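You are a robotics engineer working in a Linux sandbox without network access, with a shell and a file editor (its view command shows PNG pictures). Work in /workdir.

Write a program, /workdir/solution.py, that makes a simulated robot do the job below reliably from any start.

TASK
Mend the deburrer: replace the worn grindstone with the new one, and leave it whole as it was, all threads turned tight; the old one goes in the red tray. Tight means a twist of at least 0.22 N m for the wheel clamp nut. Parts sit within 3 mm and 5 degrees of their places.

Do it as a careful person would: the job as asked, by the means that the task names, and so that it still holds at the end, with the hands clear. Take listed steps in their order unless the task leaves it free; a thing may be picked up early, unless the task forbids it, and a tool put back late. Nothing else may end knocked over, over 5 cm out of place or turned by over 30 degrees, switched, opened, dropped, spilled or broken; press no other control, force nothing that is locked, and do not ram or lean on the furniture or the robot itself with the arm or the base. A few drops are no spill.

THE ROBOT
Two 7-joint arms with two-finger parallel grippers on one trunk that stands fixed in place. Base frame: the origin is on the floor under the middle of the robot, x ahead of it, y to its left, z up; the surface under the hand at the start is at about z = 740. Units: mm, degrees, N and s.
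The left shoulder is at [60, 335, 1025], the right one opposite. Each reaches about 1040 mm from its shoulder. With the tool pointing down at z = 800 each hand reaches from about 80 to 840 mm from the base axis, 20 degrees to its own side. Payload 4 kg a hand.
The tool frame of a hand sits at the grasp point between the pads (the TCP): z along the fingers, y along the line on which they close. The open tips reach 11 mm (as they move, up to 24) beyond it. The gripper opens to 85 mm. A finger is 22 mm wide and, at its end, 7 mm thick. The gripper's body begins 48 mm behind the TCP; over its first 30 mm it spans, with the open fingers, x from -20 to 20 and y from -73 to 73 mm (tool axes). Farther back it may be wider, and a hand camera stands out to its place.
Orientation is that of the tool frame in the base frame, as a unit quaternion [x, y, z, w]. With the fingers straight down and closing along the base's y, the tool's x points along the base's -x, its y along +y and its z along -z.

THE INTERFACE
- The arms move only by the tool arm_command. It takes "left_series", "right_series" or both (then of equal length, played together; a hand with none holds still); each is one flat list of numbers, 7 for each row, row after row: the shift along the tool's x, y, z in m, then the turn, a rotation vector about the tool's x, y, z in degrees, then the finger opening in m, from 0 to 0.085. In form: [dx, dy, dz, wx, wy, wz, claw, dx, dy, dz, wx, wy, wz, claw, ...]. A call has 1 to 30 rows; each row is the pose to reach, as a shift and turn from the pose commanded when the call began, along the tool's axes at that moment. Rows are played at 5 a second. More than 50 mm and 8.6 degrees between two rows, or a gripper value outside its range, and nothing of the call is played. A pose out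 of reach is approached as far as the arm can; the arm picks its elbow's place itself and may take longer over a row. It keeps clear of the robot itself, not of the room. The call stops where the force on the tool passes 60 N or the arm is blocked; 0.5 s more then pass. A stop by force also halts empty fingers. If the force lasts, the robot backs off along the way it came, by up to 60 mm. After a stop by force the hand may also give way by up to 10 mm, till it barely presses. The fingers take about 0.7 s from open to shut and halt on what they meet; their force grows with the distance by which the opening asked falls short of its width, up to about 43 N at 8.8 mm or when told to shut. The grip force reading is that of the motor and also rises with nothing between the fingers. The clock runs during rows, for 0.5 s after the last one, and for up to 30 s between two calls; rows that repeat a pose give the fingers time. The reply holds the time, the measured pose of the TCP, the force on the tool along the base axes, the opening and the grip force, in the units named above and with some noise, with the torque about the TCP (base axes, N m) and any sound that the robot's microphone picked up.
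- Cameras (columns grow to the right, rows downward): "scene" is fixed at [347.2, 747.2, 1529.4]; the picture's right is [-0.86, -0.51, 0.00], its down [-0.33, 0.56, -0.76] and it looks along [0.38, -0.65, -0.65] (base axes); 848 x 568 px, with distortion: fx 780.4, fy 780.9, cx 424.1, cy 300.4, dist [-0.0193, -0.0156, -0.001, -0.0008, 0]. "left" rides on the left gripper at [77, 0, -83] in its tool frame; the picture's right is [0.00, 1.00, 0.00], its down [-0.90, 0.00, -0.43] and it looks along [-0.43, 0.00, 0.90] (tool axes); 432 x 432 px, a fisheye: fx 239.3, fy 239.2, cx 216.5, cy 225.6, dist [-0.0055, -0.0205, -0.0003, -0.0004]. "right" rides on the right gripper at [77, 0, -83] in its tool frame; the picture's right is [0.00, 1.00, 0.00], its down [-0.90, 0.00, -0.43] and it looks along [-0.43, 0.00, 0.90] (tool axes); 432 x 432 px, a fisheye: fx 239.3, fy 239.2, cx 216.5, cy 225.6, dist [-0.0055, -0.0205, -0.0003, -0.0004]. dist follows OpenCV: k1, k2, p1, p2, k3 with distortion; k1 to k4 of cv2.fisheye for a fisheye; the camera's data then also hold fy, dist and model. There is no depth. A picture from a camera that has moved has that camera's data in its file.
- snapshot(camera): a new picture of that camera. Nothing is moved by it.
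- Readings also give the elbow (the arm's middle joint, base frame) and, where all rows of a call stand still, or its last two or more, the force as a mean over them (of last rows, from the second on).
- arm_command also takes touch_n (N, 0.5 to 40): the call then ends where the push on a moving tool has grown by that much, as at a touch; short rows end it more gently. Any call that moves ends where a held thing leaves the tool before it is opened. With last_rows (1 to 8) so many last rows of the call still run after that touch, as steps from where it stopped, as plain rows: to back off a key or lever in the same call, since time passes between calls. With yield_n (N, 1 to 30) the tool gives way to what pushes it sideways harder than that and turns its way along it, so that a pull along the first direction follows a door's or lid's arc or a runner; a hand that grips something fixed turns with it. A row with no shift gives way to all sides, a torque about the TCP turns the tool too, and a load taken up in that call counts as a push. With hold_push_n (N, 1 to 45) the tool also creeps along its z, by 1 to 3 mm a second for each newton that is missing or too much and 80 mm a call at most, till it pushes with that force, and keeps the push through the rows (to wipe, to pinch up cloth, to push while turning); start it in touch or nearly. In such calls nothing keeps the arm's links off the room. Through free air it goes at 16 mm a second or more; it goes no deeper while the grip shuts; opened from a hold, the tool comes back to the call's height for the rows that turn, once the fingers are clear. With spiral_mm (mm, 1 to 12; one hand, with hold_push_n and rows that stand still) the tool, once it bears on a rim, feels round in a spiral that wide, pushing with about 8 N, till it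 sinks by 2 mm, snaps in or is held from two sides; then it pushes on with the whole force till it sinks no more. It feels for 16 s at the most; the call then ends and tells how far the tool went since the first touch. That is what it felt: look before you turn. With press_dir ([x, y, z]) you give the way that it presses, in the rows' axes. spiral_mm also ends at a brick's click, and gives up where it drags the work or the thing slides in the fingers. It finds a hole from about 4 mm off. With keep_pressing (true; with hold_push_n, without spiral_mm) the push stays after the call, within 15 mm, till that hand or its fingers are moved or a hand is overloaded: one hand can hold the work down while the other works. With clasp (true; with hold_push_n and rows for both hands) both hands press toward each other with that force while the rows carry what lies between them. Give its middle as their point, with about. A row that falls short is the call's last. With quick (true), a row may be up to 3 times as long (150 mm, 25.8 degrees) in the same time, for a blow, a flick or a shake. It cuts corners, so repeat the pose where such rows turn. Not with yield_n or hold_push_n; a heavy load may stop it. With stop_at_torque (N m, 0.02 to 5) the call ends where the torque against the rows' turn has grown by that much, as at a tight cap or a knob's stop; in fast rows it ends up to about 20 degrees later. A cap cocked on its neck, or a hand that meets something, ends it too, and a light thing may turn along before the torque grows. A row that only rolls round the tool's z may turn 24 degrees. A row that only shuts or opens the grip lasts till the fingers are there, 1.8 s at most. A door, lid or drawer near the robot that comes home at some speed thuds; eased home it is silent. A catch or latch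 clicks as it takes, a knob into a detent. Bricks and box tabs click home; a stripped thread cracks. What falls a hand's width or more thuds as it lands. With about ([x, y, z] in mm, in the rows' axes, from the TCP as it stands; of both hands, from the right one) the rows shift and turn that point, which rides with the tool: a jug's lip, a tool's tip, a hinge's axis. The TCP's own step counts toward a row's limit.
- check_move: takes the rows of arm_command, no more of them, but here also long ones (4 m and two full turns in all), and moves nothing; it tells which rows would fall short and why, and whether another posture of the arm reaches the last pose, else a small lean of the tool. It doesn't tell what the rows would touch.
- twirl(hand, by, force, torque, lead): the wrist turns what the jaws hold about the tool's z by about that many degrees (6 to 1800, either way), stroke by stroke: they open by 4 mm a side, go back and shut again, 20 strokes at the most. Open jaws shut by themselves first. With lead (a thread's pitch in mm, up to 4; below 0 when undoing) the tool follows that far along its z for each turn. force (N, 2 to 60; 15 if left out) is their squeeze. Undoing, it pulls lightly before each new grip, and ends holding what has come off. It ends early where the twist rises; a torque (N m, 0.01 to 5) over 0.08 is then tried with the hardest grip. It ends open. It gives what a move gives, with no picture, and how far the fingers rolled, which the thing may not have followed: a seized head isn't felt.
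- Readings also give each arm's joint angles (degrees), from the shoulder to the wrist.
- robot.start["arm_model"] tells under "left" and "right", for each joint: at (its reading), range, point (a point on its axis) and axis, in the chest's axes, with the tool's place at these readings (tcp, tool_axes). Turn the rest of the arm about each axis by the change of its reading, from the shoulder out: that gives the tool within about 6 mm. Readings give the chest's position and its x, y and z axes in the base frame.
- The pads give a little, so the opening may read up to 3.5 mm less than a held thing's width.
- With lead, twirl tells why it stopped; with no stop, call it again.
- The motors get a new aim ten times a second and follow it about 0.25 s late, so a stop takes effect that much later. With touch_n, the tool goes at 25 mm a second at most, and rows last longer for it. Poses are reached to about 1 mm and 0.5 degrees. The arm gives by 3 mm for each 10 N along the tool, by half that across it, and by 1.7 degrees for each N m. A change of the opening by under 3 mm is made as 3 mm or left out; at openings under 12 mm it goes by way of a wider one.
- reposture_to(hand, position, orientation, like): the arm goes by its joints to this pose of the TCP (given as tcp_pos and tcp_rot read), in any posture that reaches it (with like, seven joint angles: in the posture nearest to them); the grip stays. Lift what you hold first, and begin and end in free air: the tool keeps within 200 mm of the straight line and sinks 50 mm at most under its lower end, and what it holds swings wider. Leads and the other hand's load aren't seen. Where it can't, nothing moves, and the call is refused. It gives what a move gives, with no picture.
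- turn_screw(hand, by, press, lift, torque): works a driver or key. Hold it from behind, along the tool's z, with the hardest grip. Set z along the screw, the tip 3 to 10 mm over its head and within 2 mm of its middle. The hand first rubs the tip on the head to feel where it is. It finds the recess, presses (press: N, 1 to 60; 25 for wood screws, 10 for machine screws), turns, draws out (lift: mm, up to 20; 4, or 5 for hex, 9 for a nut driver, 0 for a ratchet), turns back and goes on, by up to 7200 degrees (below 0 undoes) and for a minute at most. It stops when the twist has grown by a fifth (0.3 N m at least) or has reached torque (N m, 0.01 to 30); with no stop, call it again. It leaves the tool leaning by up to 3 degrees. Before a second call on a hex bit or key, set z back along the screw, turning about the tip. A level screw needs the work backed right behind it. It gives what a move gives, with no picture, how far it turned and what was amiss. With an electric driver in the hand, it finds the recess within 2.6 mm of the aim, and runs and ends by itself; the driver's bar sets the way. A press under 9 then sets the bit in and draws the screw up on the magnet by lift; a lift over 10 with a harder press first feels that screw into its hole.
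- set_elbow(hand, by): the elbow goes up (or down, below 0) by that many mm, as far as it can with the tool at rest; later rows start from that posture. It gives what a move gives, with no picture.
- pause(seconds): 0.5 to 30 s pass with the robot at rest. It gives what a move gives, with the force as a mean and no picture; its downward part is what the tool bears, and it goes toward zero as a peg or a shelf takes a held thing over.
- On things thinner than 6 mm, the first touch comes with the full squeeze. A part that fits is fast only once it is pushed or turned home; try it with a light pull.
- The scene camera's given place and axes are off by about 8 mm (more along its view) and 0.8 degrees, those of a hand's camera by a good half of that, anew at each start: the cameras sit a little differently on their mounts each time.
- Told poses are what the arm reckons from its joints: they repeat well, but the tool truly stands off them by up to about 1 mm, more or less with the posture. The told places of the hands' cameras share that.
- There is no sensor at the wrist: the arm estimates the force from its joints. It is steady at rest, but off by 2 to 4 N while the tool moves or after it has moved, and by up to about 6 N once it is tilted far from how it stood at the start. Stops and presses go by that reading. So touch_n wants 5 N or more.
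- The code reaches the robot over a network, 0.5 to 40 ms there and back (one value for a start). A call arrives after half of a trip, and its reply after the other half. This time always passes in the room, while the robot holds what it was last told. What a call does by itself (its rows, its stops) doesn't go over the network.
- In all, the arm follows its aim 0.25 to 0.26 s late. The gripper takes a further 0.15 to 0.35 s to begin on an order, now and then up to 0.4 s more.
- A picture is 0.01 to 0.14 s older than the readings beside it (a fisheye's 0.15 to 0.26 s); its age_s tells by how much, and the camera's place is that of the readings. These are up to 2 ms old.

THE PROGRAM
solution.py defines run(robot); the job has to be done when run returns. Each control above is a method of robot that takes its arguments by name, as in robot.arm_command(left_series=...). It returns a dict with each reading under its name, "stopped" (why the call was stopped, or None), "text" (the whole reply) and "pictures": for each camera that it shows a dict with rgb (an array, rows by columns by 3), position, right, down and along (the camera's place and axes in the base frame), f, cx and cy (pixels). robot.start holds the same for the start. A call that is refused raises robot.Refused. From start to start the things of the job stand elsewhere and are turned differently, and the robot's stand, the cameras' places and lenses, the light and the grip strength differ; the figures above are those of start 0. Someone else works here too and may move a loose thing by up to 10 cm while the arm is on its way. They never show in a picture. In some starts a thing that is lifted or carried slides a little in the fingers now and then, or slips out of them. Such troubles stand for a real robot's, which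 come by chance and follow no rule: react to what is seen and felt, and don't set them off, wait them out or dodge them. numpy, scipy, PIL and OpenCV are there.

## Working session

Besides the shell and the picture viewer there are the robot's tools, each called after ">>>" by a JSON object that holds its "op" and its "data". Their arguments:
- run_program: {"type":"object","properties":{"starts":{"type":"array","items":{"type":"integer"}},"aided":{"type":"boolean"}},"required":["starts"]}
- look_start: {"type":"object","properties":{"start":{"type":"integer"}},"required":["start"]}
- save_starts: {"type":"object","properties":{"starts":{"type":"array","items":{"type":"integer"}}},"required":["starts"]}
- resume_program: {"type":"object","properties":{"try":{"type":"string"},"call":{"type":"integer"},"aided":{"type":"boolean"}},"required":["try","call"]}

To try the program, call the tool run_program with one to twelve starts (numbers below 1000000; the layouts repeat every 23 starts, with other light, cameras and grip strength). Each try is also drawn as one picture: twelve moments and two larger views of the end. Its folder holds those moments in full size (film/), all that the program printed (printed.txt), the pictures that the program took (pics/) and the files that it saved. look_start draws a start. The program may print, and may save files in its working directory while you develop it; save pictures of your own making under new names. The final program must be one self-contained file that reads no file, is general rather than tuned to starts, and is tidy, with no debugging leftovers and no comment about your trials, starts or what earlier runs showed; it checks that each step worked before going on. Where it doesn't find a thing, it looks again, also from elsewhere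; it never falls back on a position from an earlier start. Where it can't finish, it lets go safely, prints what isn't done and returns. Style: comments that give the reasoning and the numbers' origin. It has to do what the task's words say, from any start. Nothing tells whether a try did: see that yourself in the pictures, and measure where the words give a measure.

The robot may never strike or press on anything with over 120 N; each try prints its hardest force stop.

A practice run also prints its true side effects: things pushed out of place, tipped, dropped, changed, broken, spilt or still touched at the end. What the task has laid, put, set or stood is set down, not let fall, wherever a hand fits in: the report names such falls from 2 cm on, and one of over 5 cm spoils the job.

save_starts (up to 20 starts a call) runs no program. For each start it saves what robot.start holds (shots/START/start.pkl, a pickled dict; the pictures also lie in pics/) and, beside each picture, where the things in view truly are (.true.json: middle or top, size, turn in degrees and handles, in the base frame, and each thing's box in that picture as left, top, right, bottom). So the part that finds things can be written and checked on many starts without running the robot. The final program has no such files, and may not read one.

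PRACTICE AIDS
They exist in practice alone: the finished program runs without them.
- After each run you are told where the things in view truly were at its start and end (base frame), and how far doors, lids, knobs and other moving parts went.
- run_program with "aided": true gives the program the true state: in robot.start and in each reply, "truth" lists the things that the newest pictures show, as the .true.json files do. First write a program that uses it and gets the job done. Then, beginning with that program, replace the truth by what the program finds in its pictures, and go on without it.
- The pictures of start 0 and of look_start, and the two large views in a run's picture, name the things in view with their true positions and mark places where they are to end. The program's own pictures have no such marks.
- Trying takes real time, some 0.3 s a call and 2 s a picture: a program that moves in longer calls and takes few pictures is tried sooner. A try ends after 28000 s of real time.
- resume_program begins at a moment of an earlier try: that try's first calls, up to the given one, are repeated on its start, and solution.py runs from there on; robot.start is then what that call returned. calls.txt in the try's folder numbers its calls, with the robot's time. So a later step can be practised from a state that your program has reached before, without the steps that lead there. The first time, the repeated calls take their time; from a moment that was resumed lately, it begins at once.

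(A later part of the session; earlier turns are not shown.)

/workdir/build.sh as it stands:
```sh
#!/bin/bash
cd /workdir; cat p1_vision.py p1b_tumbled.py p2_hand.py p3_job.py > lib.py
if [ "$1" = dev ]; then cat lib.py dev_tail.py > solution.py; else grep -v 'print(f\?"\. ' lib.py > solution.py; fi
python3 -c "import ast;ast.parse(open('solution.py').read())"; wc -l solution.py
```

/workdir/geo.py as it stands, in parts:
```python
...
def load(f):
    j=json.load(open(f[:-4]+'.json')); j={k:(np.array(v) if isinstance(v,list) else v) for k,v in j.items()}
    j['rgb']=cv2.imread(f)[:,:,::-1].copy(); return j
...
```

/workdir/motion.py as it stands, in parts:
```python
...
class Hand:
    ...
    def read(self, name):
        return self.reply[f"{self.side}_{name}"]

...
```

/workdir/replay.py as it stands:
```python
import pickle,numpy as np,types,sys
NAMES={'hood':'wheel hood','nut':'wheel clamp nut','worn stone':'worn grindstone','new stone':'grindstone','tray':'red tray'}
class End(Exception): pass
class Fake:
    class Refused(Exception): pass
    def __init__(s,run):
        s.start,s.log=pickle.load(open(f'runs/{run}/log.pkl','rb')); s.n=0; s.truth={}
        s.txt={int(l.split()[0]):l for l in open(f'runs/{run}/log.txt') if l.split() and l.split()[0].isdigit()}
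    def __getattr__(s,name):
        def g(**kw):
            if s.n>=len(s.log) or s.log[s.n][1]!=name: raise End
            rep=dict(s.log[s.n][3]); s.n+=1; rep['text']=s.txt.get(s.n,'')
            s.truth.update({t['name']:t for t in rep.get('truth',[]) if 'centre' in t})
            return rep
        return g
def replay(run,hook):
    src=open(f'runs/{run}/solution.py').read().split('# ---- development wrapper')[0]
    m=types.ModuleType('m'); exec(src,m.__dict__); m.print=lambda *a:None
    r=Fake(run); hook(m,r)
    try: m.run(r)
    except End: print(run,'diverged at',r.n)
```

```bash
cd /workdir
cat > slips2.py <<'EOF'
import pickle,glob,numpy as np
tot=0;nrun=0
for d in sorted(glob.glob('runs/0[1-4]*')):
    try:
        src=open(d+'/solution.py').read()
        if 'dropping' in src or 'pushed"' in src or d[5:8] in ('022',): continue
        st,log=pickle.load(open(d+'/log.pkl','rb'))
    except Exception: continue
    tot+=len(log)>250; had=False
    for i,(n,name,kw,rep) in enumerate(log):
        if name=='arm_command' and 'left the tool' in (rep.get('stopped') or ''):
            s='left' if 'left_series' in kw else 'right'; r=np.array(kw[s+'_series']).reshape(-1,7)
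            prev=next(l[3] for l in log[i-1::-1] if s+'_tcp_pos' in l[3]); p0,p1=np.array(prev[s+'_tcp_pos']),np.array(rep[s+'_tcp_pos'])
            T={}
            for l in log[:i]: T.update({t['name']:t for t in l[3].get('truth',[]) if 'centre' in t})
            T2=dict(T)
            for l in log[i:i+10]: T2.update({t['name']:t for t in l[3].get('truth',[]) if 'centre' in t})
            w=prev[s+'_width']
            k=min((k for k in T if 'tray' not in k and 'leaf' not in k and ('stone' in k)==(w>45) and ('hood' in k)==(w<26)),key=lambda k:np.linalg.norm(T[k]['centre']-p0),default=None)
            if k:
                had=True
                print(d[5:],n,k[-10:],'lift ' if np.hypot(*r[-1,:2])<0.01 else 'carry',p0.round(),p1.round(),'->',np.round(T2[k]['centre']),T2[k]['tilt'],'went',round(np.hypot(*(T2[k]['centre']-p1)[:2])))
    nrun+=had
print(tot,nrun)
EOF
python3 slips2.py
```

```text
013_start31 60 wheel hood lift  [655. -40. 902.] [656. -40. 951.] -> [884. -17. 774.] 77 went 230
013_start34 131  clamp nut lift  [655.  61. 887.] [655.  61. 904.] -> [655.  60. 863.] 0 went 1
013_start36 59 wheel hood lift  [605. -90. 903.] [605. -89. 929.] -> [606. -90. 853.] 0 went 1
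018_start40 61 wheel hood carry [606. -39. 966.] [438.  81. 870.] -> [438.  79. 783.] 0 went 2
018_start48 156 grindstone lift  [656. -91. 850.] [656. -91. 880.] -> [655. -90. 834.] 0 went 1
018_start51 189 grindstone lift  [589. 231. 765.] [589. 231. 790.] -> [592. 231. 750.] 0 went 3
020_start52 202 grindstone carry [479. 274. 804.] [517. 145. 841.] -> [511. 163. 750.] 0 went 19
020_start52 350 wheel hood lift  [388. 129. 832.] [388. 129. 866.] -> [371. 132. 783.] 0 went 17
020_start53 200 grindstone lift  [768. 212. 765.] [768. 212. 802.] -> [771. 212. 750.] 0 went 3
021_start70 176 grindstone lift  [656.   9. 851.] [655.  10. 877.] -> [655.  10. 834.] 0 went 0
021_start70 194 grindstone carry [656.   9. 899.] [654. -94. 871.] -> [ 644. -140.  767.] 135 went 47
031_start269 202 grindstone lift  [674.  83. 766.] [674.  83. 797.] -> [674.  82. 750.] 0 went 1
031_start331 239  clamp nut carry [470.  47. 807.] [537.  16. 850.] -> [502. -31. 750.] 180 went 59
031_start332 61 wheel hood lift  [656.  10. 902.] [656.  10. 929.] -> [655.  10. 853.] 0 went 1
031_start76 204 grindstone carry [768. 212. 803.] [727. 140. 847.] -> [742. 139. 750.] 0 went 15
042_start230 169 grindstone lift  [657.   9. 850.] [656.   9. 875.] -> [655.  10. 834.] 0 went 1
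042_start299 196 grindstone lift  [670. 296. 766.] [670. 295. 802.] -> [668. 301. 750.] 0 went 6
042_start299 228 grindstone carry [669. 302. 803.] [662. 143. 845.] -> [662. 168. 750.] 0 went 25
042_start299 294  clamp nut carry [454. -29. 807.] [521. -15. 837.] -> [518. -14. 757.] 101 went 3
042_start300 142  clamp nut carry [655.  10. 904.] [601.  -4. 890.] -> [ 570. -188.  756.] 100 went 186
043_start299 199 grindstone carry [670. 295. 804.] [661. 122. 865.] -> [662. 145. 750.] 0 went 24
043_start300 61 wheel hood lift  [654.  10. 902.] [655.   9. 935.] -> [655.  10. 853.] 0 went 1
043_start300 75 wheel hood lift  [655.   9. 902.] [655.   9. 967.] -> [390.  63. 779.] 90 went 270
043_start300 282 grindstone lift  [652. 229. 766.] [653. 229. 804.] -> [652. 231. 750.] 0 went 3
043_start300 364  clamp nut carry [453. -45. 806.] [515. -27. 839.] -> [490.  -9. 750.] 0 went 31
043_start300 508 wheel hood carry [484. 130. 870.] [519. 105. 910.] -> [466. 119. 783.] 0 went 55
045_start300 15  clamp nut lift  [471. -79. 817.] [471. -79. 764.] -> [474. -32. 750.] 180 went 47
70 19
```

```bash
cd /workdir && ./build.sh && awk 'length>120{print FILENAME": "FNR": "length}' solution.py; grep -n 'print(' solution.py | cut -c1-150; grep -n -i 'truth\|open(\|debug\|start [0-9]\|trial\|earlier\|TODO' solution.py | head; python3 - <<'EOF'
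import ast,collections
src=open('/workdir/solution.py').read(); t=ast.parse(src)
names=collections.Counter(n.id for n in ast.walk(t) if isinstance(n,ast.Name) and isinstance(n.ctx,ast.Load))
attrs=collections.Counter(n.attr for n in ast.walk(t) if isinstance(n,ast.Attribute) and isinstance(n.ctx,ast.Load))
for n in ast.walk(t):
    if isinstance(n,(ast.FunctionDef,ast.ClassDef)) and not names[n.name]+attrs[n.name] and n.name not in('__init__','run'): print('unused def',n.name)
    if isinstance(n,ast.Attribute) and isinstance(n.ctx,ast.Store) and not attrs[n.attr]: print('unused attr',n.attr,n.lineno)
    if isinstance(n,ast.FunctionDef):
        loads={m.id for m in ast.walk(n) if isinstance(m,ast.Name) and isinstance(m.ctx,ast.Load)}
        for m in ast.walk(n):
            if isinstance(m,ast.Name) and isinstance(m.ctx,ast.Store) and m.id not in loads and m.id!='_': print('unused local',n.name,m.id,m.lineno)
        for a in n.args.args:
            if a.arg not in loads and a.arg not in('self','_'): print('unused arg',n.name,a.arg)
for n in t.body:
    if isinstance(n,ast.Assign):
        for m in ast.walk(n):
            if isinstance(m,ast.Name) and isinstance(m.ctx,ast.Store) and not names[m.id]: print('unused global',m.id)
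import builtins
defined={m.id for m in ast.walk(t) if isinstance(m,ast.Name) and isinstance(m.ctx,ast.Store)}|{m.name for m in ast.walk(t) if isinstance(m,(ast.FunctionDef,ast.ClassDef))}|{m.arg for m in ast.walk(t) if isinstance(m,ast.arg)}|set(dir(builtins))|{'np','cv2','Rotation','product','suppress','trouble'}
print('undefined',set(names)-defined)
EOF
md5sum solution.py
```

```text
1615 solution.py
1497:                print(f"The {part.name} slipped; looking for it.")
1548:                print("The nut slipped; looking for it.")
1612:            print(f"Stopped: {trouble!r}. Not done: {', '.join(name for name, _ in steps[number:])}.")
1615:    print("The deburrer has its new stone and is whole again; the worn stone lies in the tray.")
undefined set()
1e81b2448ba62f1d1415c7d684d0006f  solution.py
```

>>> {"op": "run_program", "data": {"starts": [86,87,88,89,90,91,92,93,94,95,96,97]}}

```text
start 86: the program ran to its end; ended at 685 s after 388 calls; force stops 0; side effects: none; picture: runs/047_start86/film.png
truly, at the start (base frame, mm): grindstone middle [669.0, 114.0, 750.0], turned -2.0 degrees; wheel hood middle [605.0, -40.0, 853.0], turned -90.0 degrees; wheel clamp nut middle [605.0, -40.0, 854.0], turned -90.0 degrees; worn grindstone middle [605.0, -40.0, 834.0], turned -90.0 degrees; red tray top [600.0, -280.0, 744.0], turned -90.0 degrees; red tray middle [600.0, -280.0, 755.0], turned -90.0 degrees
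truly, at the end (base frame, mm): grindstone middle [605.0, -40.0, 834.0], turned 17.0 degrees; wheel hood middle [606.0, -40.0, 853.0], turned -90.0 degrees; wheel clamp nut middle [605.0, -40.0, 854.0], turned 163.0 degrees; worn grindstone middle [600.0, -280.0, 754.0], turned -75.0 degrees; red tray top [600.0, -280.0, 744.0], turned -90.0 degrees; red tray middle [600.0, -280.0, 755.0], turned -90.0 degrees
The new stone slipped; looking for it.
The deburrer has its new stone and is whole again; the worn stone lies in the tray.

start 87: the program ran to its end; ended at 625 s after 350 calls; force stops 0; side effects: none; picture: runs/047_start87/film.png
truly, at the start (base frame, mm): grindstone middle [486.0, 218.0, 750.0], turned -90.0 degrees; wheel hood middle [555.0, 10.0, 853.0], turned -90.0 degrees; wheel clamp nut middle [555.0, 10.0, 854.0], turned -90.0 degrees; worn grindstone middle [555.0, 10.0, 834.0], turned -90.0 degrees; red tray top [550.0, -230.0, 744.0], turned -90.0 degrees; red tray middle [550.0, -230.0, 755.0], turned -90.0 degrees; deburrer leaflet middle [792.0, 246.0, 873.0], turned -83.0 degrees
truly, at the end (base frame, mm): grindstone middle [555.0, 10.0, 834.0], turned -165.0 degrees; wheel hood middle [556.0, 10.0, 853.0], turned -90.0 degrees; wheel clamp nut middle [555.0, 10.0, 854.0], turned 161.0 degrees; worn grindstone middle [553.0, -229.0, 754.0], turned -75.0 degrees; red tray top [550.0, -230.0, 744.0], turned -90.0 degrees; red tray middle [550.0, -230.0, 755.0], turned -90.0 degrees; deburrer leaflet middle [792.0, 246.0, 873.0], turned -83.0 degrees
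The deburrer has its new stone and is whole again; the worn stone lies in the tray.

start 88: the program ran to its end; ended at 626 s after 359 calls; force stops 0; side effects: none; picture: runs/047_start88/film.png
truly, at the start (base frame, mm): grindstone middle [700.0, 130.0, 750.0], turned 163.0 degrees; wheel hood middle [605.0, -40.0, 853.0], turned -90.0 degrees; worn grindstone middle [605.0, -40.0, 834.0], turned -90.0 degrees; red tray top [600.0, -280.0, 744.0], turned -90.0 degrees; red tray middle [600.0, -280.0, 755.0], turned -90.0 degrees
truly, at the end (base frame, mm): grindstone middle [605.0, -40.0, 834.0], turned -167.0 degrees; wheel hood middle [605.0, -40.0, 853.0], turned -90.0 degrees; worn grindstone middle [600.0, -282.0, 754.0], turned -75.0 degrees; red tray top [600.0, -280.0, 744.0], turned -90.0 degrees; red tray middle [600.0, -280.0, 755.0], turned -90.0 degrees
The deburrer has its new stone and is whole again; the worn stone lies in the tray.

start 89: the program ran to its end; ended at 644 s after 357 calls; force stops 0; side effects: none; picture: runs/047_start89/film.png
truly, at the start (base frame, mm): grindstone middle [600.0, 112.0, 750.0], turned 52.0 degrees; wheel hood middle [655.0, -40.0, 853.0], turned -90.0 degrees; wheel clamp nut middle [655.0, -40.0, 854.0], turned -90.0 degrees; worn grindstone middle [655.0, -40.0, 834.0], turned -90.0 degrees; red tray top [650.0, -280.0, 744.0], turned -90.0 degrees; red tray middle [650.0, -280.0, 755.0], turned -90.0 degrees
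truly, at the end (base frame, mm): grindstone middle [655.0, -41.0, 834.0], turned 52.0 degrees; wheel hood middle [656.0, -40.0, 853.0], turned -90.0 degrees; wheel clamp nut middle [655.0, -40.0, 854.0], turned 156.0 degrees; worn grindstone middle [650.0, -280.0, 754.0], turned -75.0 degrees; red tray top [650.0, -280.0, 744.0], turned -90.0 degrees; red tray middle [650.0, -280.0, 755.0], turned -90.0 degrees
The deburrer has its new stone and is whole again; the worn stone lies in the tray.

start 90: the program ran to its end; ended at 630 s after 354 calls; force stops 0; side effects: none; picture: runs/047_start90/film.png
truly, at the start (base frame, mm): grindstone middle [433.0, 170.0, 750.0], turned -86.0 degrees; wheel hood middle [605.0, 10.0, 853.0], turned -90.0 degrees; wheel clamp nut middle [605.0, 10.0, 854.0], turned -90.0 degrees; worn grindstone middle [605.0, 10.0, 834.0], turned -90.0 degrees; red tray top [600.0, -230.0, 744.0], turned -90.0 degrees; red tray middle [600.0, -230.0, 755.0], turned -90.0 degrees; deburrer leaflet middle [754.0, 326.0, 873.0], turned -94.0 degrees
truly, at the end (base frame, mm): grindstone middle [605.0, 9.0, 834.0], turned -161.0 degrees; wheel hood middle [606.0, 10.0, 853.0], turned -90.0 degrees; wheel clamp nut middle [605.0, 10.0, 854.0], turned -109.0 degrees; worn grindstone middle [600.0, -230.0, 754.0], turned -75.0 degrees; red tray top [600.0, -230.0, 744.0], turned -90.0 degrees; red tray middle [600.0, -230.0, 755.0], turned -90.0 degrees; deburrer leaflet middle [754.0, 326.0, 873.0], turned -94.0 degrees
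The deburrer has its new stone and is whole again; the worn stone lies in the tray.

start 91: the program ran to its end; ended at 610 s after 350 calls; force stops 0; side effects: none; picture: runs/047_start91/film.png
truly, at the start (base frame, mm): grindstone middle [699.0, 196.0, 750.0], turned 152.0 degrees; wheel hood middle [655.0, 10.0, 853.0], turned -90.0 degrees; wheel clamp nut middle [655.0, 10.0, 854.0], turned -90.0 degrees; worn grindstone middle [655.0, 10.0, 834.0], turned -90.0 degrees; red tray top [650.0, -230.0, 744.0], turned -90.0 degrees; red tray middle [650.0, -230.0, 755.0], turned -90.0 degrees
truly, at the end (base frame, mm): grindstone middle [655.0, 10.0, 834.0], turned -178.0 degrees; wheel hood middle [655.0, 9.0, 853.0], turned -90.0 degrees; worn grindstone middle [651.0, -230.0, 754.0], turned -75.0 degrees; red tray top [650.0, -230.0, 744.0], turned -90.0 degrees; red tray middle [650.0, -230.0, 755.0], turned -90.0 degrees
The deburrer has its new stone and is whole again; the worn stone lies in the tray.

start 92: the program ran to its end; ended at 620 s after 355 calls; force stops 0; side effects: none; picture: runs/047_start92/film.png
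truly, at the start (base frame, mm): grindstone middle [669.0, 295.0, 750.0], turned 14.0 degrees; wheel hood middle [655.0, 10.0, 853.0], turned -90.0 degrees; wheel clamp nut middle [655.0, 10.0, 854.0], turned -90.0 degrees; worn grindstone middle [655.0, 10.0, 834.0], turned -90.0 degrees; red tray top [650.0, -230.0, 744.0], turned -90.0 degrees; red tray middle [650.0, -230.0, 755.0], turned -90.0 degrees
truly, at the end (base frame, mm): grindstone middle [655.0, 10.0, 834.0], turned 44.0 degrees; wheel hood middle [656.0, 10.0, 853.0], turned -90.0 degrees; worn grindstone middle [651.0, -230.0, 754.0], turned -75.0 degrees; red tray top [650.0, -230.0, 744.0], turned -90.0 degrees; red tray middle [650.0, -230.0, 755.0], turned -90.0 degrees
The deburrer has its new stone and is whole again; the worn stone lies in the tray.

start 93: the program ran to its end; ended at 679 s after 393 calls; force stops 0; side effects: none; picture: runs/047_start93/film.png
truly, at the start (base frame, mm): grindstone middle [652.0, 229.0, 750.0], turned -43.0 degrees; wheel hood middle [655.0, 10.0, 853.0], turned -90.0 degrees; worn grindstone middle [655.0, 10.0, 834.0], turned -90.0 degrees; red tray top [650.0, -230.0, 744.0], turned -90.0 degrees; red tray middle [650.0, -230.0, 755.0], turned -90.0 degrees
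truly, at the end (base frame, mm): grindstone middle [655.0, 10.0, 834.0], turned -21.0 degrees; wheel hood middle [656.0, 10.0, 853.0], turned -90.0 degrees; worn grindstone middle [651.0, -232.0, 754.0], turned -75.0 degrees; red tray top [650.0, -230.0, 744.0], turned -90.0 degrees; red tray middle [650.0, -230.0, 755.0], turned -90.0 degrees
The nut slipped; looking for it.
The deburrer has its new stone and is whole again; the worn stone lies in the tray.

start 94: the program ran to its end; ended at 719 s after 420 calls; force stops 0; side effects: none; picture: runs/047_start94/film.png
truly, at the start (base frame, mm): grindstone middle [488.0, -77.0, 750.0], turned 170.0 degrees; wheel hood middle [655.0, -90.0, 853.0], turned -90.0 degrees; wheel clamp nut middle [655.0, -90.0, 854.0], turned -90.0 degrees; worn grindstone middle [655.0, -90.0, 834.0], turned -90.0 degrees; red tray top [650.0, -330.0, 744.0], turned -90.0 degrees; red tray middle [650.0, -330.0, 755.0], turned -90.0 degrees
truly, at the end (base frame, mm): grindstone middle [655.0, -91.0, 834.0], turned -147.0 degrees; wheel hood middle [656.0, -90.0, 853.0], turned -90.0 degrees; wheel clamp nut middle [655.0, -90.0, 854.0], turned -100.0 degrees; worn grindstone middle [653.0, -330.0, 754.0], turned -75.0 degrees; red tray top [650.0, -330.0, 744.0], turned -90.0 degrees; red tray middle [650.0, -330.0, 755.0], turned -90.0 degrees
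The new stone slipped; looking for it.
The deburrer has its new stone and is whole again; the worn stone lies in the tray.

start 95: the program ran to its end; ended at 642 s after 365 calls; force stops 0; side effects: none; picture: runs/047_start95/film.png
truly, at the start (base frame, mm): grindstone middle [561.0, 334.0, 750.0], turned -130.0 degrees; wheel hood middle [655.0, 60.0, 853.0], turned -90.0 degrees; wheel clamp nut middle [655.0, 60.0, 854.0], turned -90.0 degrees; worn grindstone middle [655.0, 60.0, 834.0], turned -90.0 degrees; red tray top [650.0, -180.0, 744.0], turned -90.0 degrees; red tray middle [650.0, -180.0, 755.0], turned -90.0 degrees
truly, at the end (base frame, mm): grindstone middle [655.0, 60.0, 834.0], turned -115.0 degrees; wheel hood middle [655.0, 59.0, 853.0], turned -90.0 degrees; wheel clamp nut middle [655.0, 60.0, 854.0], turned 170.0 degrees; worn grindstone middle [651.0, -180.0, 754.0], turned -89.0 degrees; red tray top [650.0, -180.0, 744.0], turned -90.0 degrees; red tray middle [650.0, -180.0, 755.0], turned -90.0 degrees
The deburrer has its new stone and is whole again; the worn stone lies in the tray.

start 96: the program ran to its end; ended at 649 s after 379 calls; force stops 0; side effects: none; picture: runs/047_start96/film.png
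truly, at the start (base frame, mm): grindstone middle [683.0, 181.0, 750.0], turned 110.0 degrees; wheel hood middle [655.0, 10.0, 853.0], turned -90.0 degrees; wheel clamp nut middle [655.0, 10.0, 854.0], turned -90.0 degrees; worn grindstone middle [655.0, 10.0, 834.0], turned -90.0 degrees; red tray top [650.0, -230.0, 744.0], turned -90.0 degrees; red tray middle [650.0, -230.0, 755.0], turned -90.0 degrees
truly, at the end (base frame, mm): grindstone middle [655.0, 10.0, 834.0], turned 125.0 degrees; wheel hood middle [656.0, 10.0, 853.0], turned -90.0 degrees; wheel clamp nut middle [655.0, 10.0, 854.0], turned -114.0 degrees; worn grindstone middle [651.0, -230.0, 754.0], turned -75.0 degrees; red tray top [650.0, -230.0, 744.0], turned -90.0 degrees; red tray middle [650.0, -230.0, 755.0], turned -90.0 degrees
The deburrer has its new stone and is whole again; the worn stone lies in the tray.

start 97: the program ran to its end; ended at 659 s after 370 calls; force stops 0; side effects: none; picture: runs/047_start97/film.png
truly, at the start (base frame, mm): grindstone middle [591.0, 231.0, 750.0], turned 175.0 degrees; wheel hood middle [655.0, -40.0, 853.0], turned -90.0 degrees; wheel clamp nut middle [655.0, -40.0, 854.0], turned -90.0 degrees; worn grindstone middle [655.0, -40.0, 834.0], turned -90.0 degrees; red tray top [650.0, -280.0, 744.0], turned -90.0 degrees; red tray middle [650.0, -280.0, 755.0], turned -90.0 degrees
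truly, at the end (base frame, mm): grindstone middle [655.0, -40.0, 834.0], turned -155.0 degrees; wheel hood middle [656.0, -40.0, 853.0], turned -90.0 degrees; wheel clamp nut middle [655.0, -40.0, 854.0], turned 67.0 degrees; worn grindstone middle [650.0, -283.0, 754.0], turned -75.0 degrees; red tray top [650.0, -280.0, 744.0], turned -90.0 degrees; red tray middle [650.0, -280.0, 755.0], turned -90.0 degrees
The deburrer has its new stone and is whole again; the worn stone lies in the tray.
```

```bash
cd /workdir && cp solution.py final_v10.py; cat nutm.py; ls runs/047_start88; for s in 86 87 88 89 90 91 92 93 94 95 96 97; do echo -n "$s: twirls "; grep -c twirl runs/047_start$s/calls.txt; done; cat runs/047_start88/printed.txt; python3 nutm.py 047
```

```text
"""last hand picture before the final twirl, and last scene frame, of each run"""
import sys,glob,cv2,numpy as np,json,os
rows=[]
for d in sorted(glob.glob(f'runs/{sys.argv[1]}_*')):
    calls=[l.split() for l in open(d+'/calls.txt') if l.strip() and l.split()[0].isdigit()]
    tw=max([int(c[0]) for c in calls if c[-1]=='twirl'] or [len(calls)])
    k=sum(c[-1]=='snapshot' and int(c[0])<tw for c in calls)
    pics=[p for p in sorted(glob.glob(d+'/pics/*.png'),key=lambda p:int(os.path.basename(p).split('_')[0])) if not os.path.basename(p).startswith('000')]
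    im=cv2.imread(pics[k-1])[150:350,116:316]
    im=(255*(im/255)**.8).astype(np.uint8).copy(); cv2.putText(im,d.split('start')[1],(4,16),0,0.55,(0,255,0),2)
    rows.append(im)
while len(rows)%6: rows.append(rows[0]*0)
cv2.imwrite('/tmp/a.png',np.vstack([np.hstack(rows[i:i+6]) for i in range(0,len(rows),6)]))
calls.txt
film
film.png
pics
printed.txt
solution.py
86: twirls 1
87: twirls 1
88: twirls 1
89: twirls 1
90: twirls 1
91: twirls 1
92: twirls 1
93: twirls 1
94: twirls 1
95: twirls 1
96: twirls 1
97: twirls 1
The deburrer has its new stone and is whole again; the worn stone lies in the tray.
```

View /tmp/a.png

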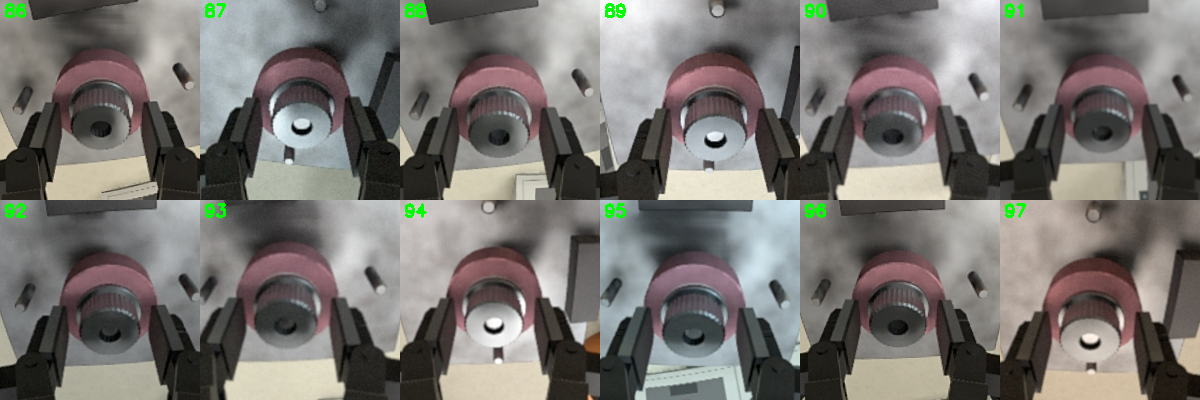

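View /workdir/runs/047_start93/film.png

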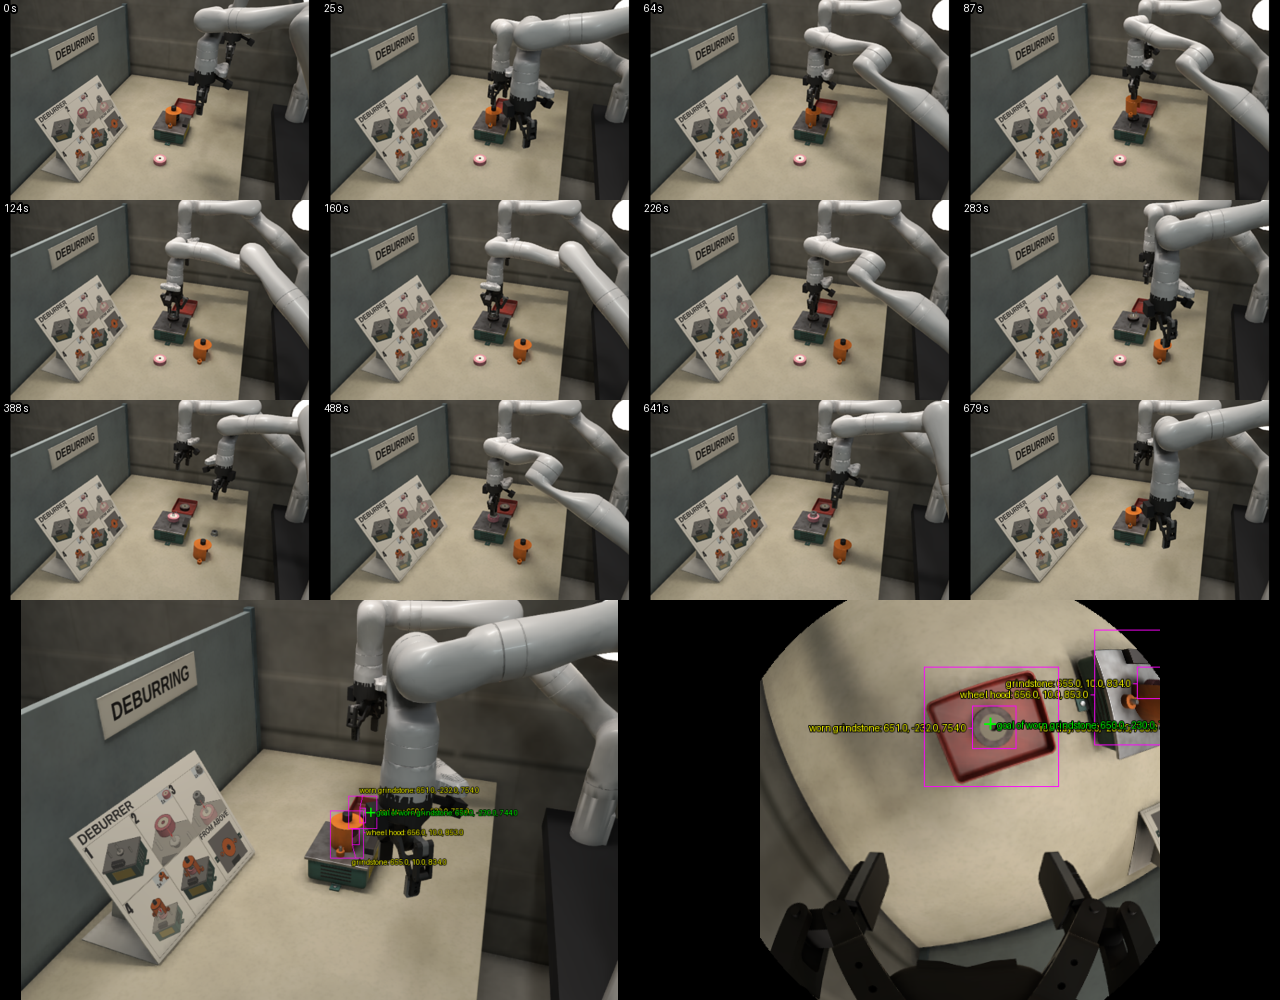

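>>> {"op": "run_program", "data": {"starts": [98,99,100,101,102,103,104,105,106,107,108,109]}}

```text
start 98: the program ran to its end; ended at 608 s after 360 calls; force stops 0; side effects: none; picture: runs/048_start98/film.png
truly, at the start (base frame, mm): grindstone middle [478.0, 274.0, 750.0], turned -11.0 degrees; wheel hood middle [555.0, 10.0, 853.0], turned -90.0 degrees; wheel clamp nut middle [555.0, 10.0, 854.0], turned -90.0 degrees; worn grindstone middle [555.0, 10.0, 834.0], turned -90.0 degrees; red tray top [550.0, -230.0, 744.0], turned -90.0 degrees; red tray middle [550.0, -230.0, 755.0], turned -90.0 degrees; deburrer leaflet middle [788.0, 285.0, 873.0], turned -103.0 degrees
truly, at the end (base frame, mm): grindstone middle [555.0, 10.0, 834.0], turned 19.0 degrees; wheel hood middle [556.0, 10.0, 853.0], turned -90.0 degrees; wheel clamp nut middle [555.0, 10.0, 854.0], turned -92.0 degrees; worn grindstone middle [550.0, -230.0, 754.0], turned -75.0 degrees; red tray top [550.0, -230.0, 744.0], turned -90.0 degrees; red tray middle [550.0, -230.0, 755.0], turned -90.0 degrees; deburrer leaflet middle [788.0, 285.0, 873.0], turned -103.0 degrees
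The deburrer has its new stone and is whole again; the worn stone lies in the tray.

start 99: the program ran to its end; ended at 684 s after 395 calls; force stops 0; side effects: none; picture: runs/048_start99/film.png
truly, at the start (base frame, mm): grindstone middle [770.0, 212.0, 750.0], turned -175.0 degrees; wheel hood middle [655.0, 10.0, 853.0], turned -90.0 degrees; worn grindstone middle [655.0, 10.0, 834.0], turned -90.0 degrees; red tray top [650.0, -230.0, 744.0], turned -90.0 degrees; red tray middle [650.0, -230.0, 755.0], turned -90.0 degrees
truly, at the end (base frame, mm): grindstone middle [655.0, 10.0, 834.0], turned -149.0 degrees; wheel hood middle [656.0, 10.0, 853.0], turned -90.0 degrees; worn grindstone middle [650.0, -232.0, 754.0], turned -75.0 degrees; red tray top [650.0, -230.0, 744.0], turned -90.0 degrees; red tray middle [650.0, -230.0, 755.0], turned -90.0 degrees
The hood slipped; looking for it.
The deburrer has its new stone and is whole again; the worn stone lies in the tray.

start 100: the program ran to its end; ended at 741 s after 421 calls; force stops 0; side effects: none; picture: runs/048_start100/film.png
truly, at the start (base frame, mm): grindstone middle [695.0, 130.0, 750.0], turned -73.0 degrees; wheel hood middle [655.0, -40.0, 853.0], turned -90.0 degrees; wheel clamp nut middle [655.0, -40.0, 854.0], turned -90.0 degrees; worn grindstone middle [655.0, -40.0, 834.0], turned -90.0 degrees; red tray top [650.0, -280.0, 744.0], turned -90.0 degrees; red tray middle [650.0, -280.0, 755.0], turned -90.0 degrees
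truly, at the end (base frame, mm): grindstone middle [655.0, -40.0, 834.0], turned -133.0 degrees; wheel hood middle [656.0, -40.0, 853.0], turned -90.0 degrees; wheel clamp nut middle [655.0, -40.0, 854.0], turned 153.0 degrees; worn grindstone middle [651.0, -281.0, 754.0], turned -75.0 degrees; red tray top [650.0, -280.0, 744.0], turned -90.0 degrees; red tray middle [650.0, -280.0, 755.0], turned -90.0 degrees
The hood slipped; looking for it.
The hood slipped; looking for it.
The deburrer has its new stone and is whole again; the worn stone lies in the tray.

start 101: the program ran to its end; ended at 631 s after 358 calls; force stops 0; side effects: none; picture: runs/048_start101/film.png
truly, at the start (base frame, mm): grindstone middle [751.0, 137.0, 750.0], turned 33.0 degrees; wheel hood middle [655.0, -40.0, 853.0], turned -90.0 degrees; wheel clamp nut middle [655.0, -40.0, 854.0], turned -90.0 degrees; worn grindstone middle [655.0, -40.0, 834.0], turned -90.0 degrees; red tray top [650.0, -280.0, 744.0], turned -90.0 degrees
truly, at the end (base frame, mm): grindstone middle [655.0, -40.0, 834.0], turned 49.0 degrees; wheel hood middle [656.0, -40.0, 853.0], turned -90.0 degrees; wheel clamp nut middle [655.0, -40.0, 854.0], turned 156.0 degrees; worn grindstone middle [650.0, -280.0, 754.0], turned -75.0 degrees; red tray top [650.0, -280.0, 744.0], turned -90.0 degrees; red tray middle [650.0, -280.0, 755.0], turned -90.0 degrees
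The deburrer has its new stone and is whole again; the worn stone lies in the tray.

start 102: the program ran to its end; ended at 632 s after 356 calls; force stops 0; side effects: none; picture: runs/048_start102/film.png
truly, at the start (base frame, mm): grindstone middle [596.0, 270.0, 750.0], turned -12.0 degrees; wheel hood middle [655.0, 10.0, 853.0], turned -90.0 degrees; wheel clamp nut middle [655.0, 10.0, 854.0], turned -90.0 degrees; worn grindstone middle [655.0, 10.0, 834.0], turned -90.0 degrees; red tray top [650.0, -230.0, 744.0], turned -90.0 degrees; red tray middle [650.0, -230.0, 755.0], turned -90.0 degrees
truly, at the end (base frame, mm): grindstone middle [656.0, 10.0, 834.0], turned 17.0 degrees; wheel hood middle [656.0, 10.0, 853.0], turned -90.0 degrees; worn grindstone middle [650.0, -232.0, 754.0], turned -75.0 degrees; red tray top [650.0, -230.0, 744.0], turned -90.0 degrees; red tray middle [650.0, -230.0, 755.0], turned -90.0 degrees
The deburrer has its new stone and is whole again; the worn stone lies in the tray.

start 103: the program ran to its end; ended at 811 s after 461 calls; force stops 0; side effects: none; picture: runs/048_start103/film.png
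truly, at the start (base frame, mm): grindstone middle [599.0, 287.0, 750.0], turned 16.0 degrees; wheel hood middle [655.0, 60.0, 853.0], turned -90.0 degrees; wheel clamp nut middle [655.0, 60.0, 854.0], turned -90.0 degrees; worn grindstone middle [655.0, 60.0, 834.0], turned -90.0 degrees; red tray top [650.0, -180.0, 744.0], turned -90.0 degrees; red tray middle [650.0, -180.0, 755.0], turned -90.0 degrees
truly, at the end (base frame, mm): grindstone middle [655.0, 60.0, 834.0], turned 27.0 degrees; wheel hood middle [656.0, 60.0, 853.0], turned -90.0 degrees; wheel clamp nut middle [655.0, 60.0, 854.0], turned 169.0 degrees; worn grindstone middle [651.0, -180.0, 754.0], turned -90.0 degrees; red tray top [650.0, -180.0, 744.0], turned -90.0 degrees; red tray middle [650.0, -180.0, 755.0], turned -90.0 degrees
The hood slipped; looking for it.
The new stone slipped; looking for it.
The deburrer has its new stone and is whole again; the worn stone lies in the tray.

start 104: the program ran to its end; ended at 637 s after 360 calls; force stops 0; side effects: none; picture: runs/048_start104/film.png
truly, at the start (base frame, mm): grindstone middle [675.0, 102.0, 750.0], turned 32.0 degrees; wheel hood middle [555.0, -90.0, 853.0], turned -90.0 degrees; wheel clamp nut middle [555.0, -90.0, 854.0], turned -90.0 degrees; worn grindstone middle [555.0, -90.0, 834.0], turned -90.0 degrees; red tray top [550.0, -330.0, 744.0], turned -90.0 degrees; red tray middle [550.0, -330.0, 755.0], turned -90.0 degrees
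truly, at the end (base frame, mm): grindstone middle [555.0, -90.0, 834.0], turned 77.0 degrees; wheel hood middle [556.0, -90.0, 853.0], turned -90.0 degrees; wheel clamp nut middle [555.0, -90.0, 854.0], turned 164.0 degrees; worn grindstone middle [550.0, -330.0, 754.0], turned -75.0 degrees; red tray top [550.0, -330.0, 744.0], turned -90.0 degrees; red tray middle [550.0, -330.0, 755.0], turned -90.0 degrees
The deburrer has its new stone and is whole again; the worn stone lies in the tray.

start 105: the program ran to its end; ended at 594 s after 347 calls; force stops 0; side effects: none; picture: runs/048_start105/film.png
truly, at the start (base frame, mm): grindstone middle [572.0, 60.0, 750.0], turned 154.0 degrees; wheel hood middle [605.0, -90.0, 853.0], turned -90.0 degrees; wheel clamp nut middle [605.0, -90.0, 854.0], turned -90.0 degrees; worn grindstone middle [605.0, -90.0, 834.0], turned -90.0 degrees; red tray top [600.0, -330.0, 744.0], turned -90.0 degrees; red tray middle [600.0, -330.0, 755.0], turned -90.0 degrees; deburrer leaflet middle [765.0, 264.0, 873.0], turned -78.0 degrees
truly, at the end (base frame, mm): grindstone middle [605.0, -90.0, 834.0], turned 154.0 degrees; wheel hood middle [606.0, -90.0, 853.0], turned -90.0 degrees; wheel clamp nut middle [605.0, -90.0, 854.0], turned -122.0 degrees; worn grindstone middle [604.0, -333.0, 754.0], turned -74.0 degrees; red tray top [600.0, -330.0, 744.0], turned -90.0 degrees; red tray middle [600.0, -330.0, 755.0], turned -90.0 degrees; deburrer leaflet middle [765.0, 264.0, 873.0], turned -78.0 degrees
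The deburrer has its new stone and is whole again; the worn stone lies in the tray.

start 106: the program ran to its end; ended at 634 s after 386 calls; force stops 0; side effects: none; picture: runs/048_start106/film.png
truly, at the start (base frame, mm): grindstone middle [586.0, 195.0, 750.0], turned -173.0 degrees; wheel hood middle [555.0, 10.0, 853.0], turned -90.0 degrees; wheel clamp nut middle [555.0, 10.0, 854.0], turned -90.0 degrees; worn grindstone middle [555.0, 10.0, 834.0], turned -90.0 degrees; red tray top [550.0, -230.0, 744.0], turned -90.0 degrees; red tray middle [550.0, -230.0, 755.0], turned -90.0 degrees
truly, at the end (base frame, mm): grindstone middle [555.0, 9.0, 834.0], turned -144.0 degrees; wheel hood middle [556.0, 9.0, 853.0], turned -90.0 degrees; wheel clamp nut middle [555.0, 10.0, 854.0], turned -97.0 degrees; worn grindstone middle [551.0, -230.0, 754.0], turned -75.0 degrees; red tray top [550.0, -230.0, 744.0], turned -90.0 degrees; red tray middle [550.0, -230.0, 755.0], turned -90.0 degrees; deburrer leaflet middle [790.0, 329.0, 873.0], turned -87.0 degrees
The hood slipped; looking for it.
The hood slipped; looking for it.
The deburrer has its new stone and is whole again; the worn stone lies in the tray.

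start 107: the program ran to its end; ended at 682 s after 387 calls; force stops 0; side effects: none; picture: runs/048_start107/film.png
truly, at the start (base frame, mm): grindstone middle [678.0, 237.0, 750.0], turned 82.0 degrees; wheel hood middle [655.0, 60.0, 853.0], turned -90.0 degrees; wheel clamp nut middle [655.0, 60.0, 854.0], turned -90.0 degrees; worn grindstone middle [655.0, 60.0, 834.0], turned -90.0 degrees; red tray top [650.0, -180.0, 744.0], turned -90.0 degrees
truly, at the end (base frame, mm): grindstone middle [655.0, 60.0, 834.0], turned 118.0 degrees; wheel hood middle [656.0, 60.0, 853.0], turned -90.0 degrees; wheel clamp nut middle [655.0, 60.0, 854.0], turned -105.0 degrees; worn grindstone middle [652.0, -180.0, 754.0], turned -90.0 degrees; red tray top [650.0, -180.0, 744.0], turned -90.0 degrees; red tray middle [650.0, -180.0, 755.0], turned -90.0 degrees
The nut slipped; looking for it.
The deburrer has its new stone and is whole again; the worn stone lies in the tray.

start 108: the program ran to its end; ended at 627 s after 356 calls; force stops 0; side effects: none; picture: runs/048_start108/film.png
truly, at the start (base frame, mm): grindstone middle [674.0, 83.0, 750.0], turned 21.0 degrees; wheel hood middle [555.0, -40.0, 853.0], turned -90.0 degrees; wheel clamp nut middle [555.0, -40.0, 854.0], turned -90.0 degrees; worn grindstone middle [555.0, -40.0, 834.0], turned -90.0 degrees; red tray top [550.0, -280.0, 744.0], turned -90.0 degrees; red tray middle [550.0, -280.0, 755.0], turned -90.0 degrees
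truly, at the end (base frame, mm): grindstone middle [556.0, -40.0, 834.0], turned 62.0 degrees; wheel hood middle [556.0, -40.0, 853.0], turned -90.0 degrees; wheel clamp nut middle [555.0, -40.0, 854.0], turned 163.0 degrees; worn grindstone middle [550.0, -282.0, 754.0], turned -75.0 degrees; red tray top [550.0, -280.0, 744.0], turned -90.0 degrees; red tray middle [550.0, -280.0, 755.0], turned -90.0 degrees
The deburrer has its new stone and is whole again; the worn stone lies in the tray.

start 109: the program ran to its end; ended at 682 s after 394 calls; force stops 0; side effects: none; picture: runs/048_start109/film.png
truly, at the start (base frame, mm): grindstone middle [669.0, 114.0, 750.0], turned -2.0 degrees; wheel hood middle [605.0, -40.0, 853.0], turned -90.0 degrees; wheel clamp nut middle [605.0, -40.0, 854.0], turned -90.0 degrees; worn grindstone middle [605.0, -40.0, 834.0], turned -90.0 degrees; red tray top [600.0, -280.0, 744.0], turned -90.0 degrees; red tray middle [600.0, -280.0, 755.0], turned -90.0 degrees
truly, at the end (base frame, mm): grindstone middle [605.0, -40.0, 834.0], turned -1.0 degrees; wheel hood middle [606.0, -40.0, 853.0], turned -90.0 degrees; wheel clamp nut middle [605.0, -40.0, 854.0], turned 156.0 degrees; worn grindstone middle [600.0, -280.0, 754.0], turned -75.0 degrees; red tray top [600.0, -280.0, 744.0], turned -90.0 degrees; red tray middle [600.0, -280.0, 755.0], turned -90.0 degrees
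The nut slipped; looking for it.
The deburrer has its new stone and is whole again; the worn stone lies in the tray.
```

```bash
cd /workdir; python3 nutm.py 048; cat runs/04[78]_*/printed.txt | sort | uniq -c; grep -l slipped runs/04[78]_*/printed.txt | wc -l; for d in runs/048_*; do echo -n "$(grep -c twirl $d/calls.txt) "; done; echo; cmp solution.py final_v10.py && cmp solution.py runs/048_start109/solution.py && echo same
```

```text
     24 The deburrer has its new stone and is whole again; the worn stone lies in the tray.
      6 The hood slipped; looking for it.
      3 The new stone slipped; looking for it.
      3 The nut slipped; looking for it.
9
1 1 1 1 1 1 1 1 2 1 1 1 
same
```

View /tmp/a.png

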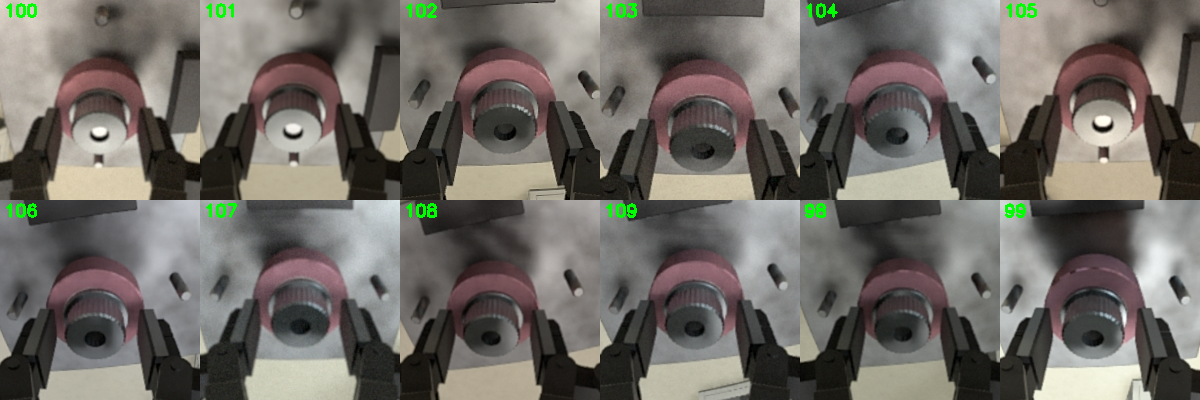

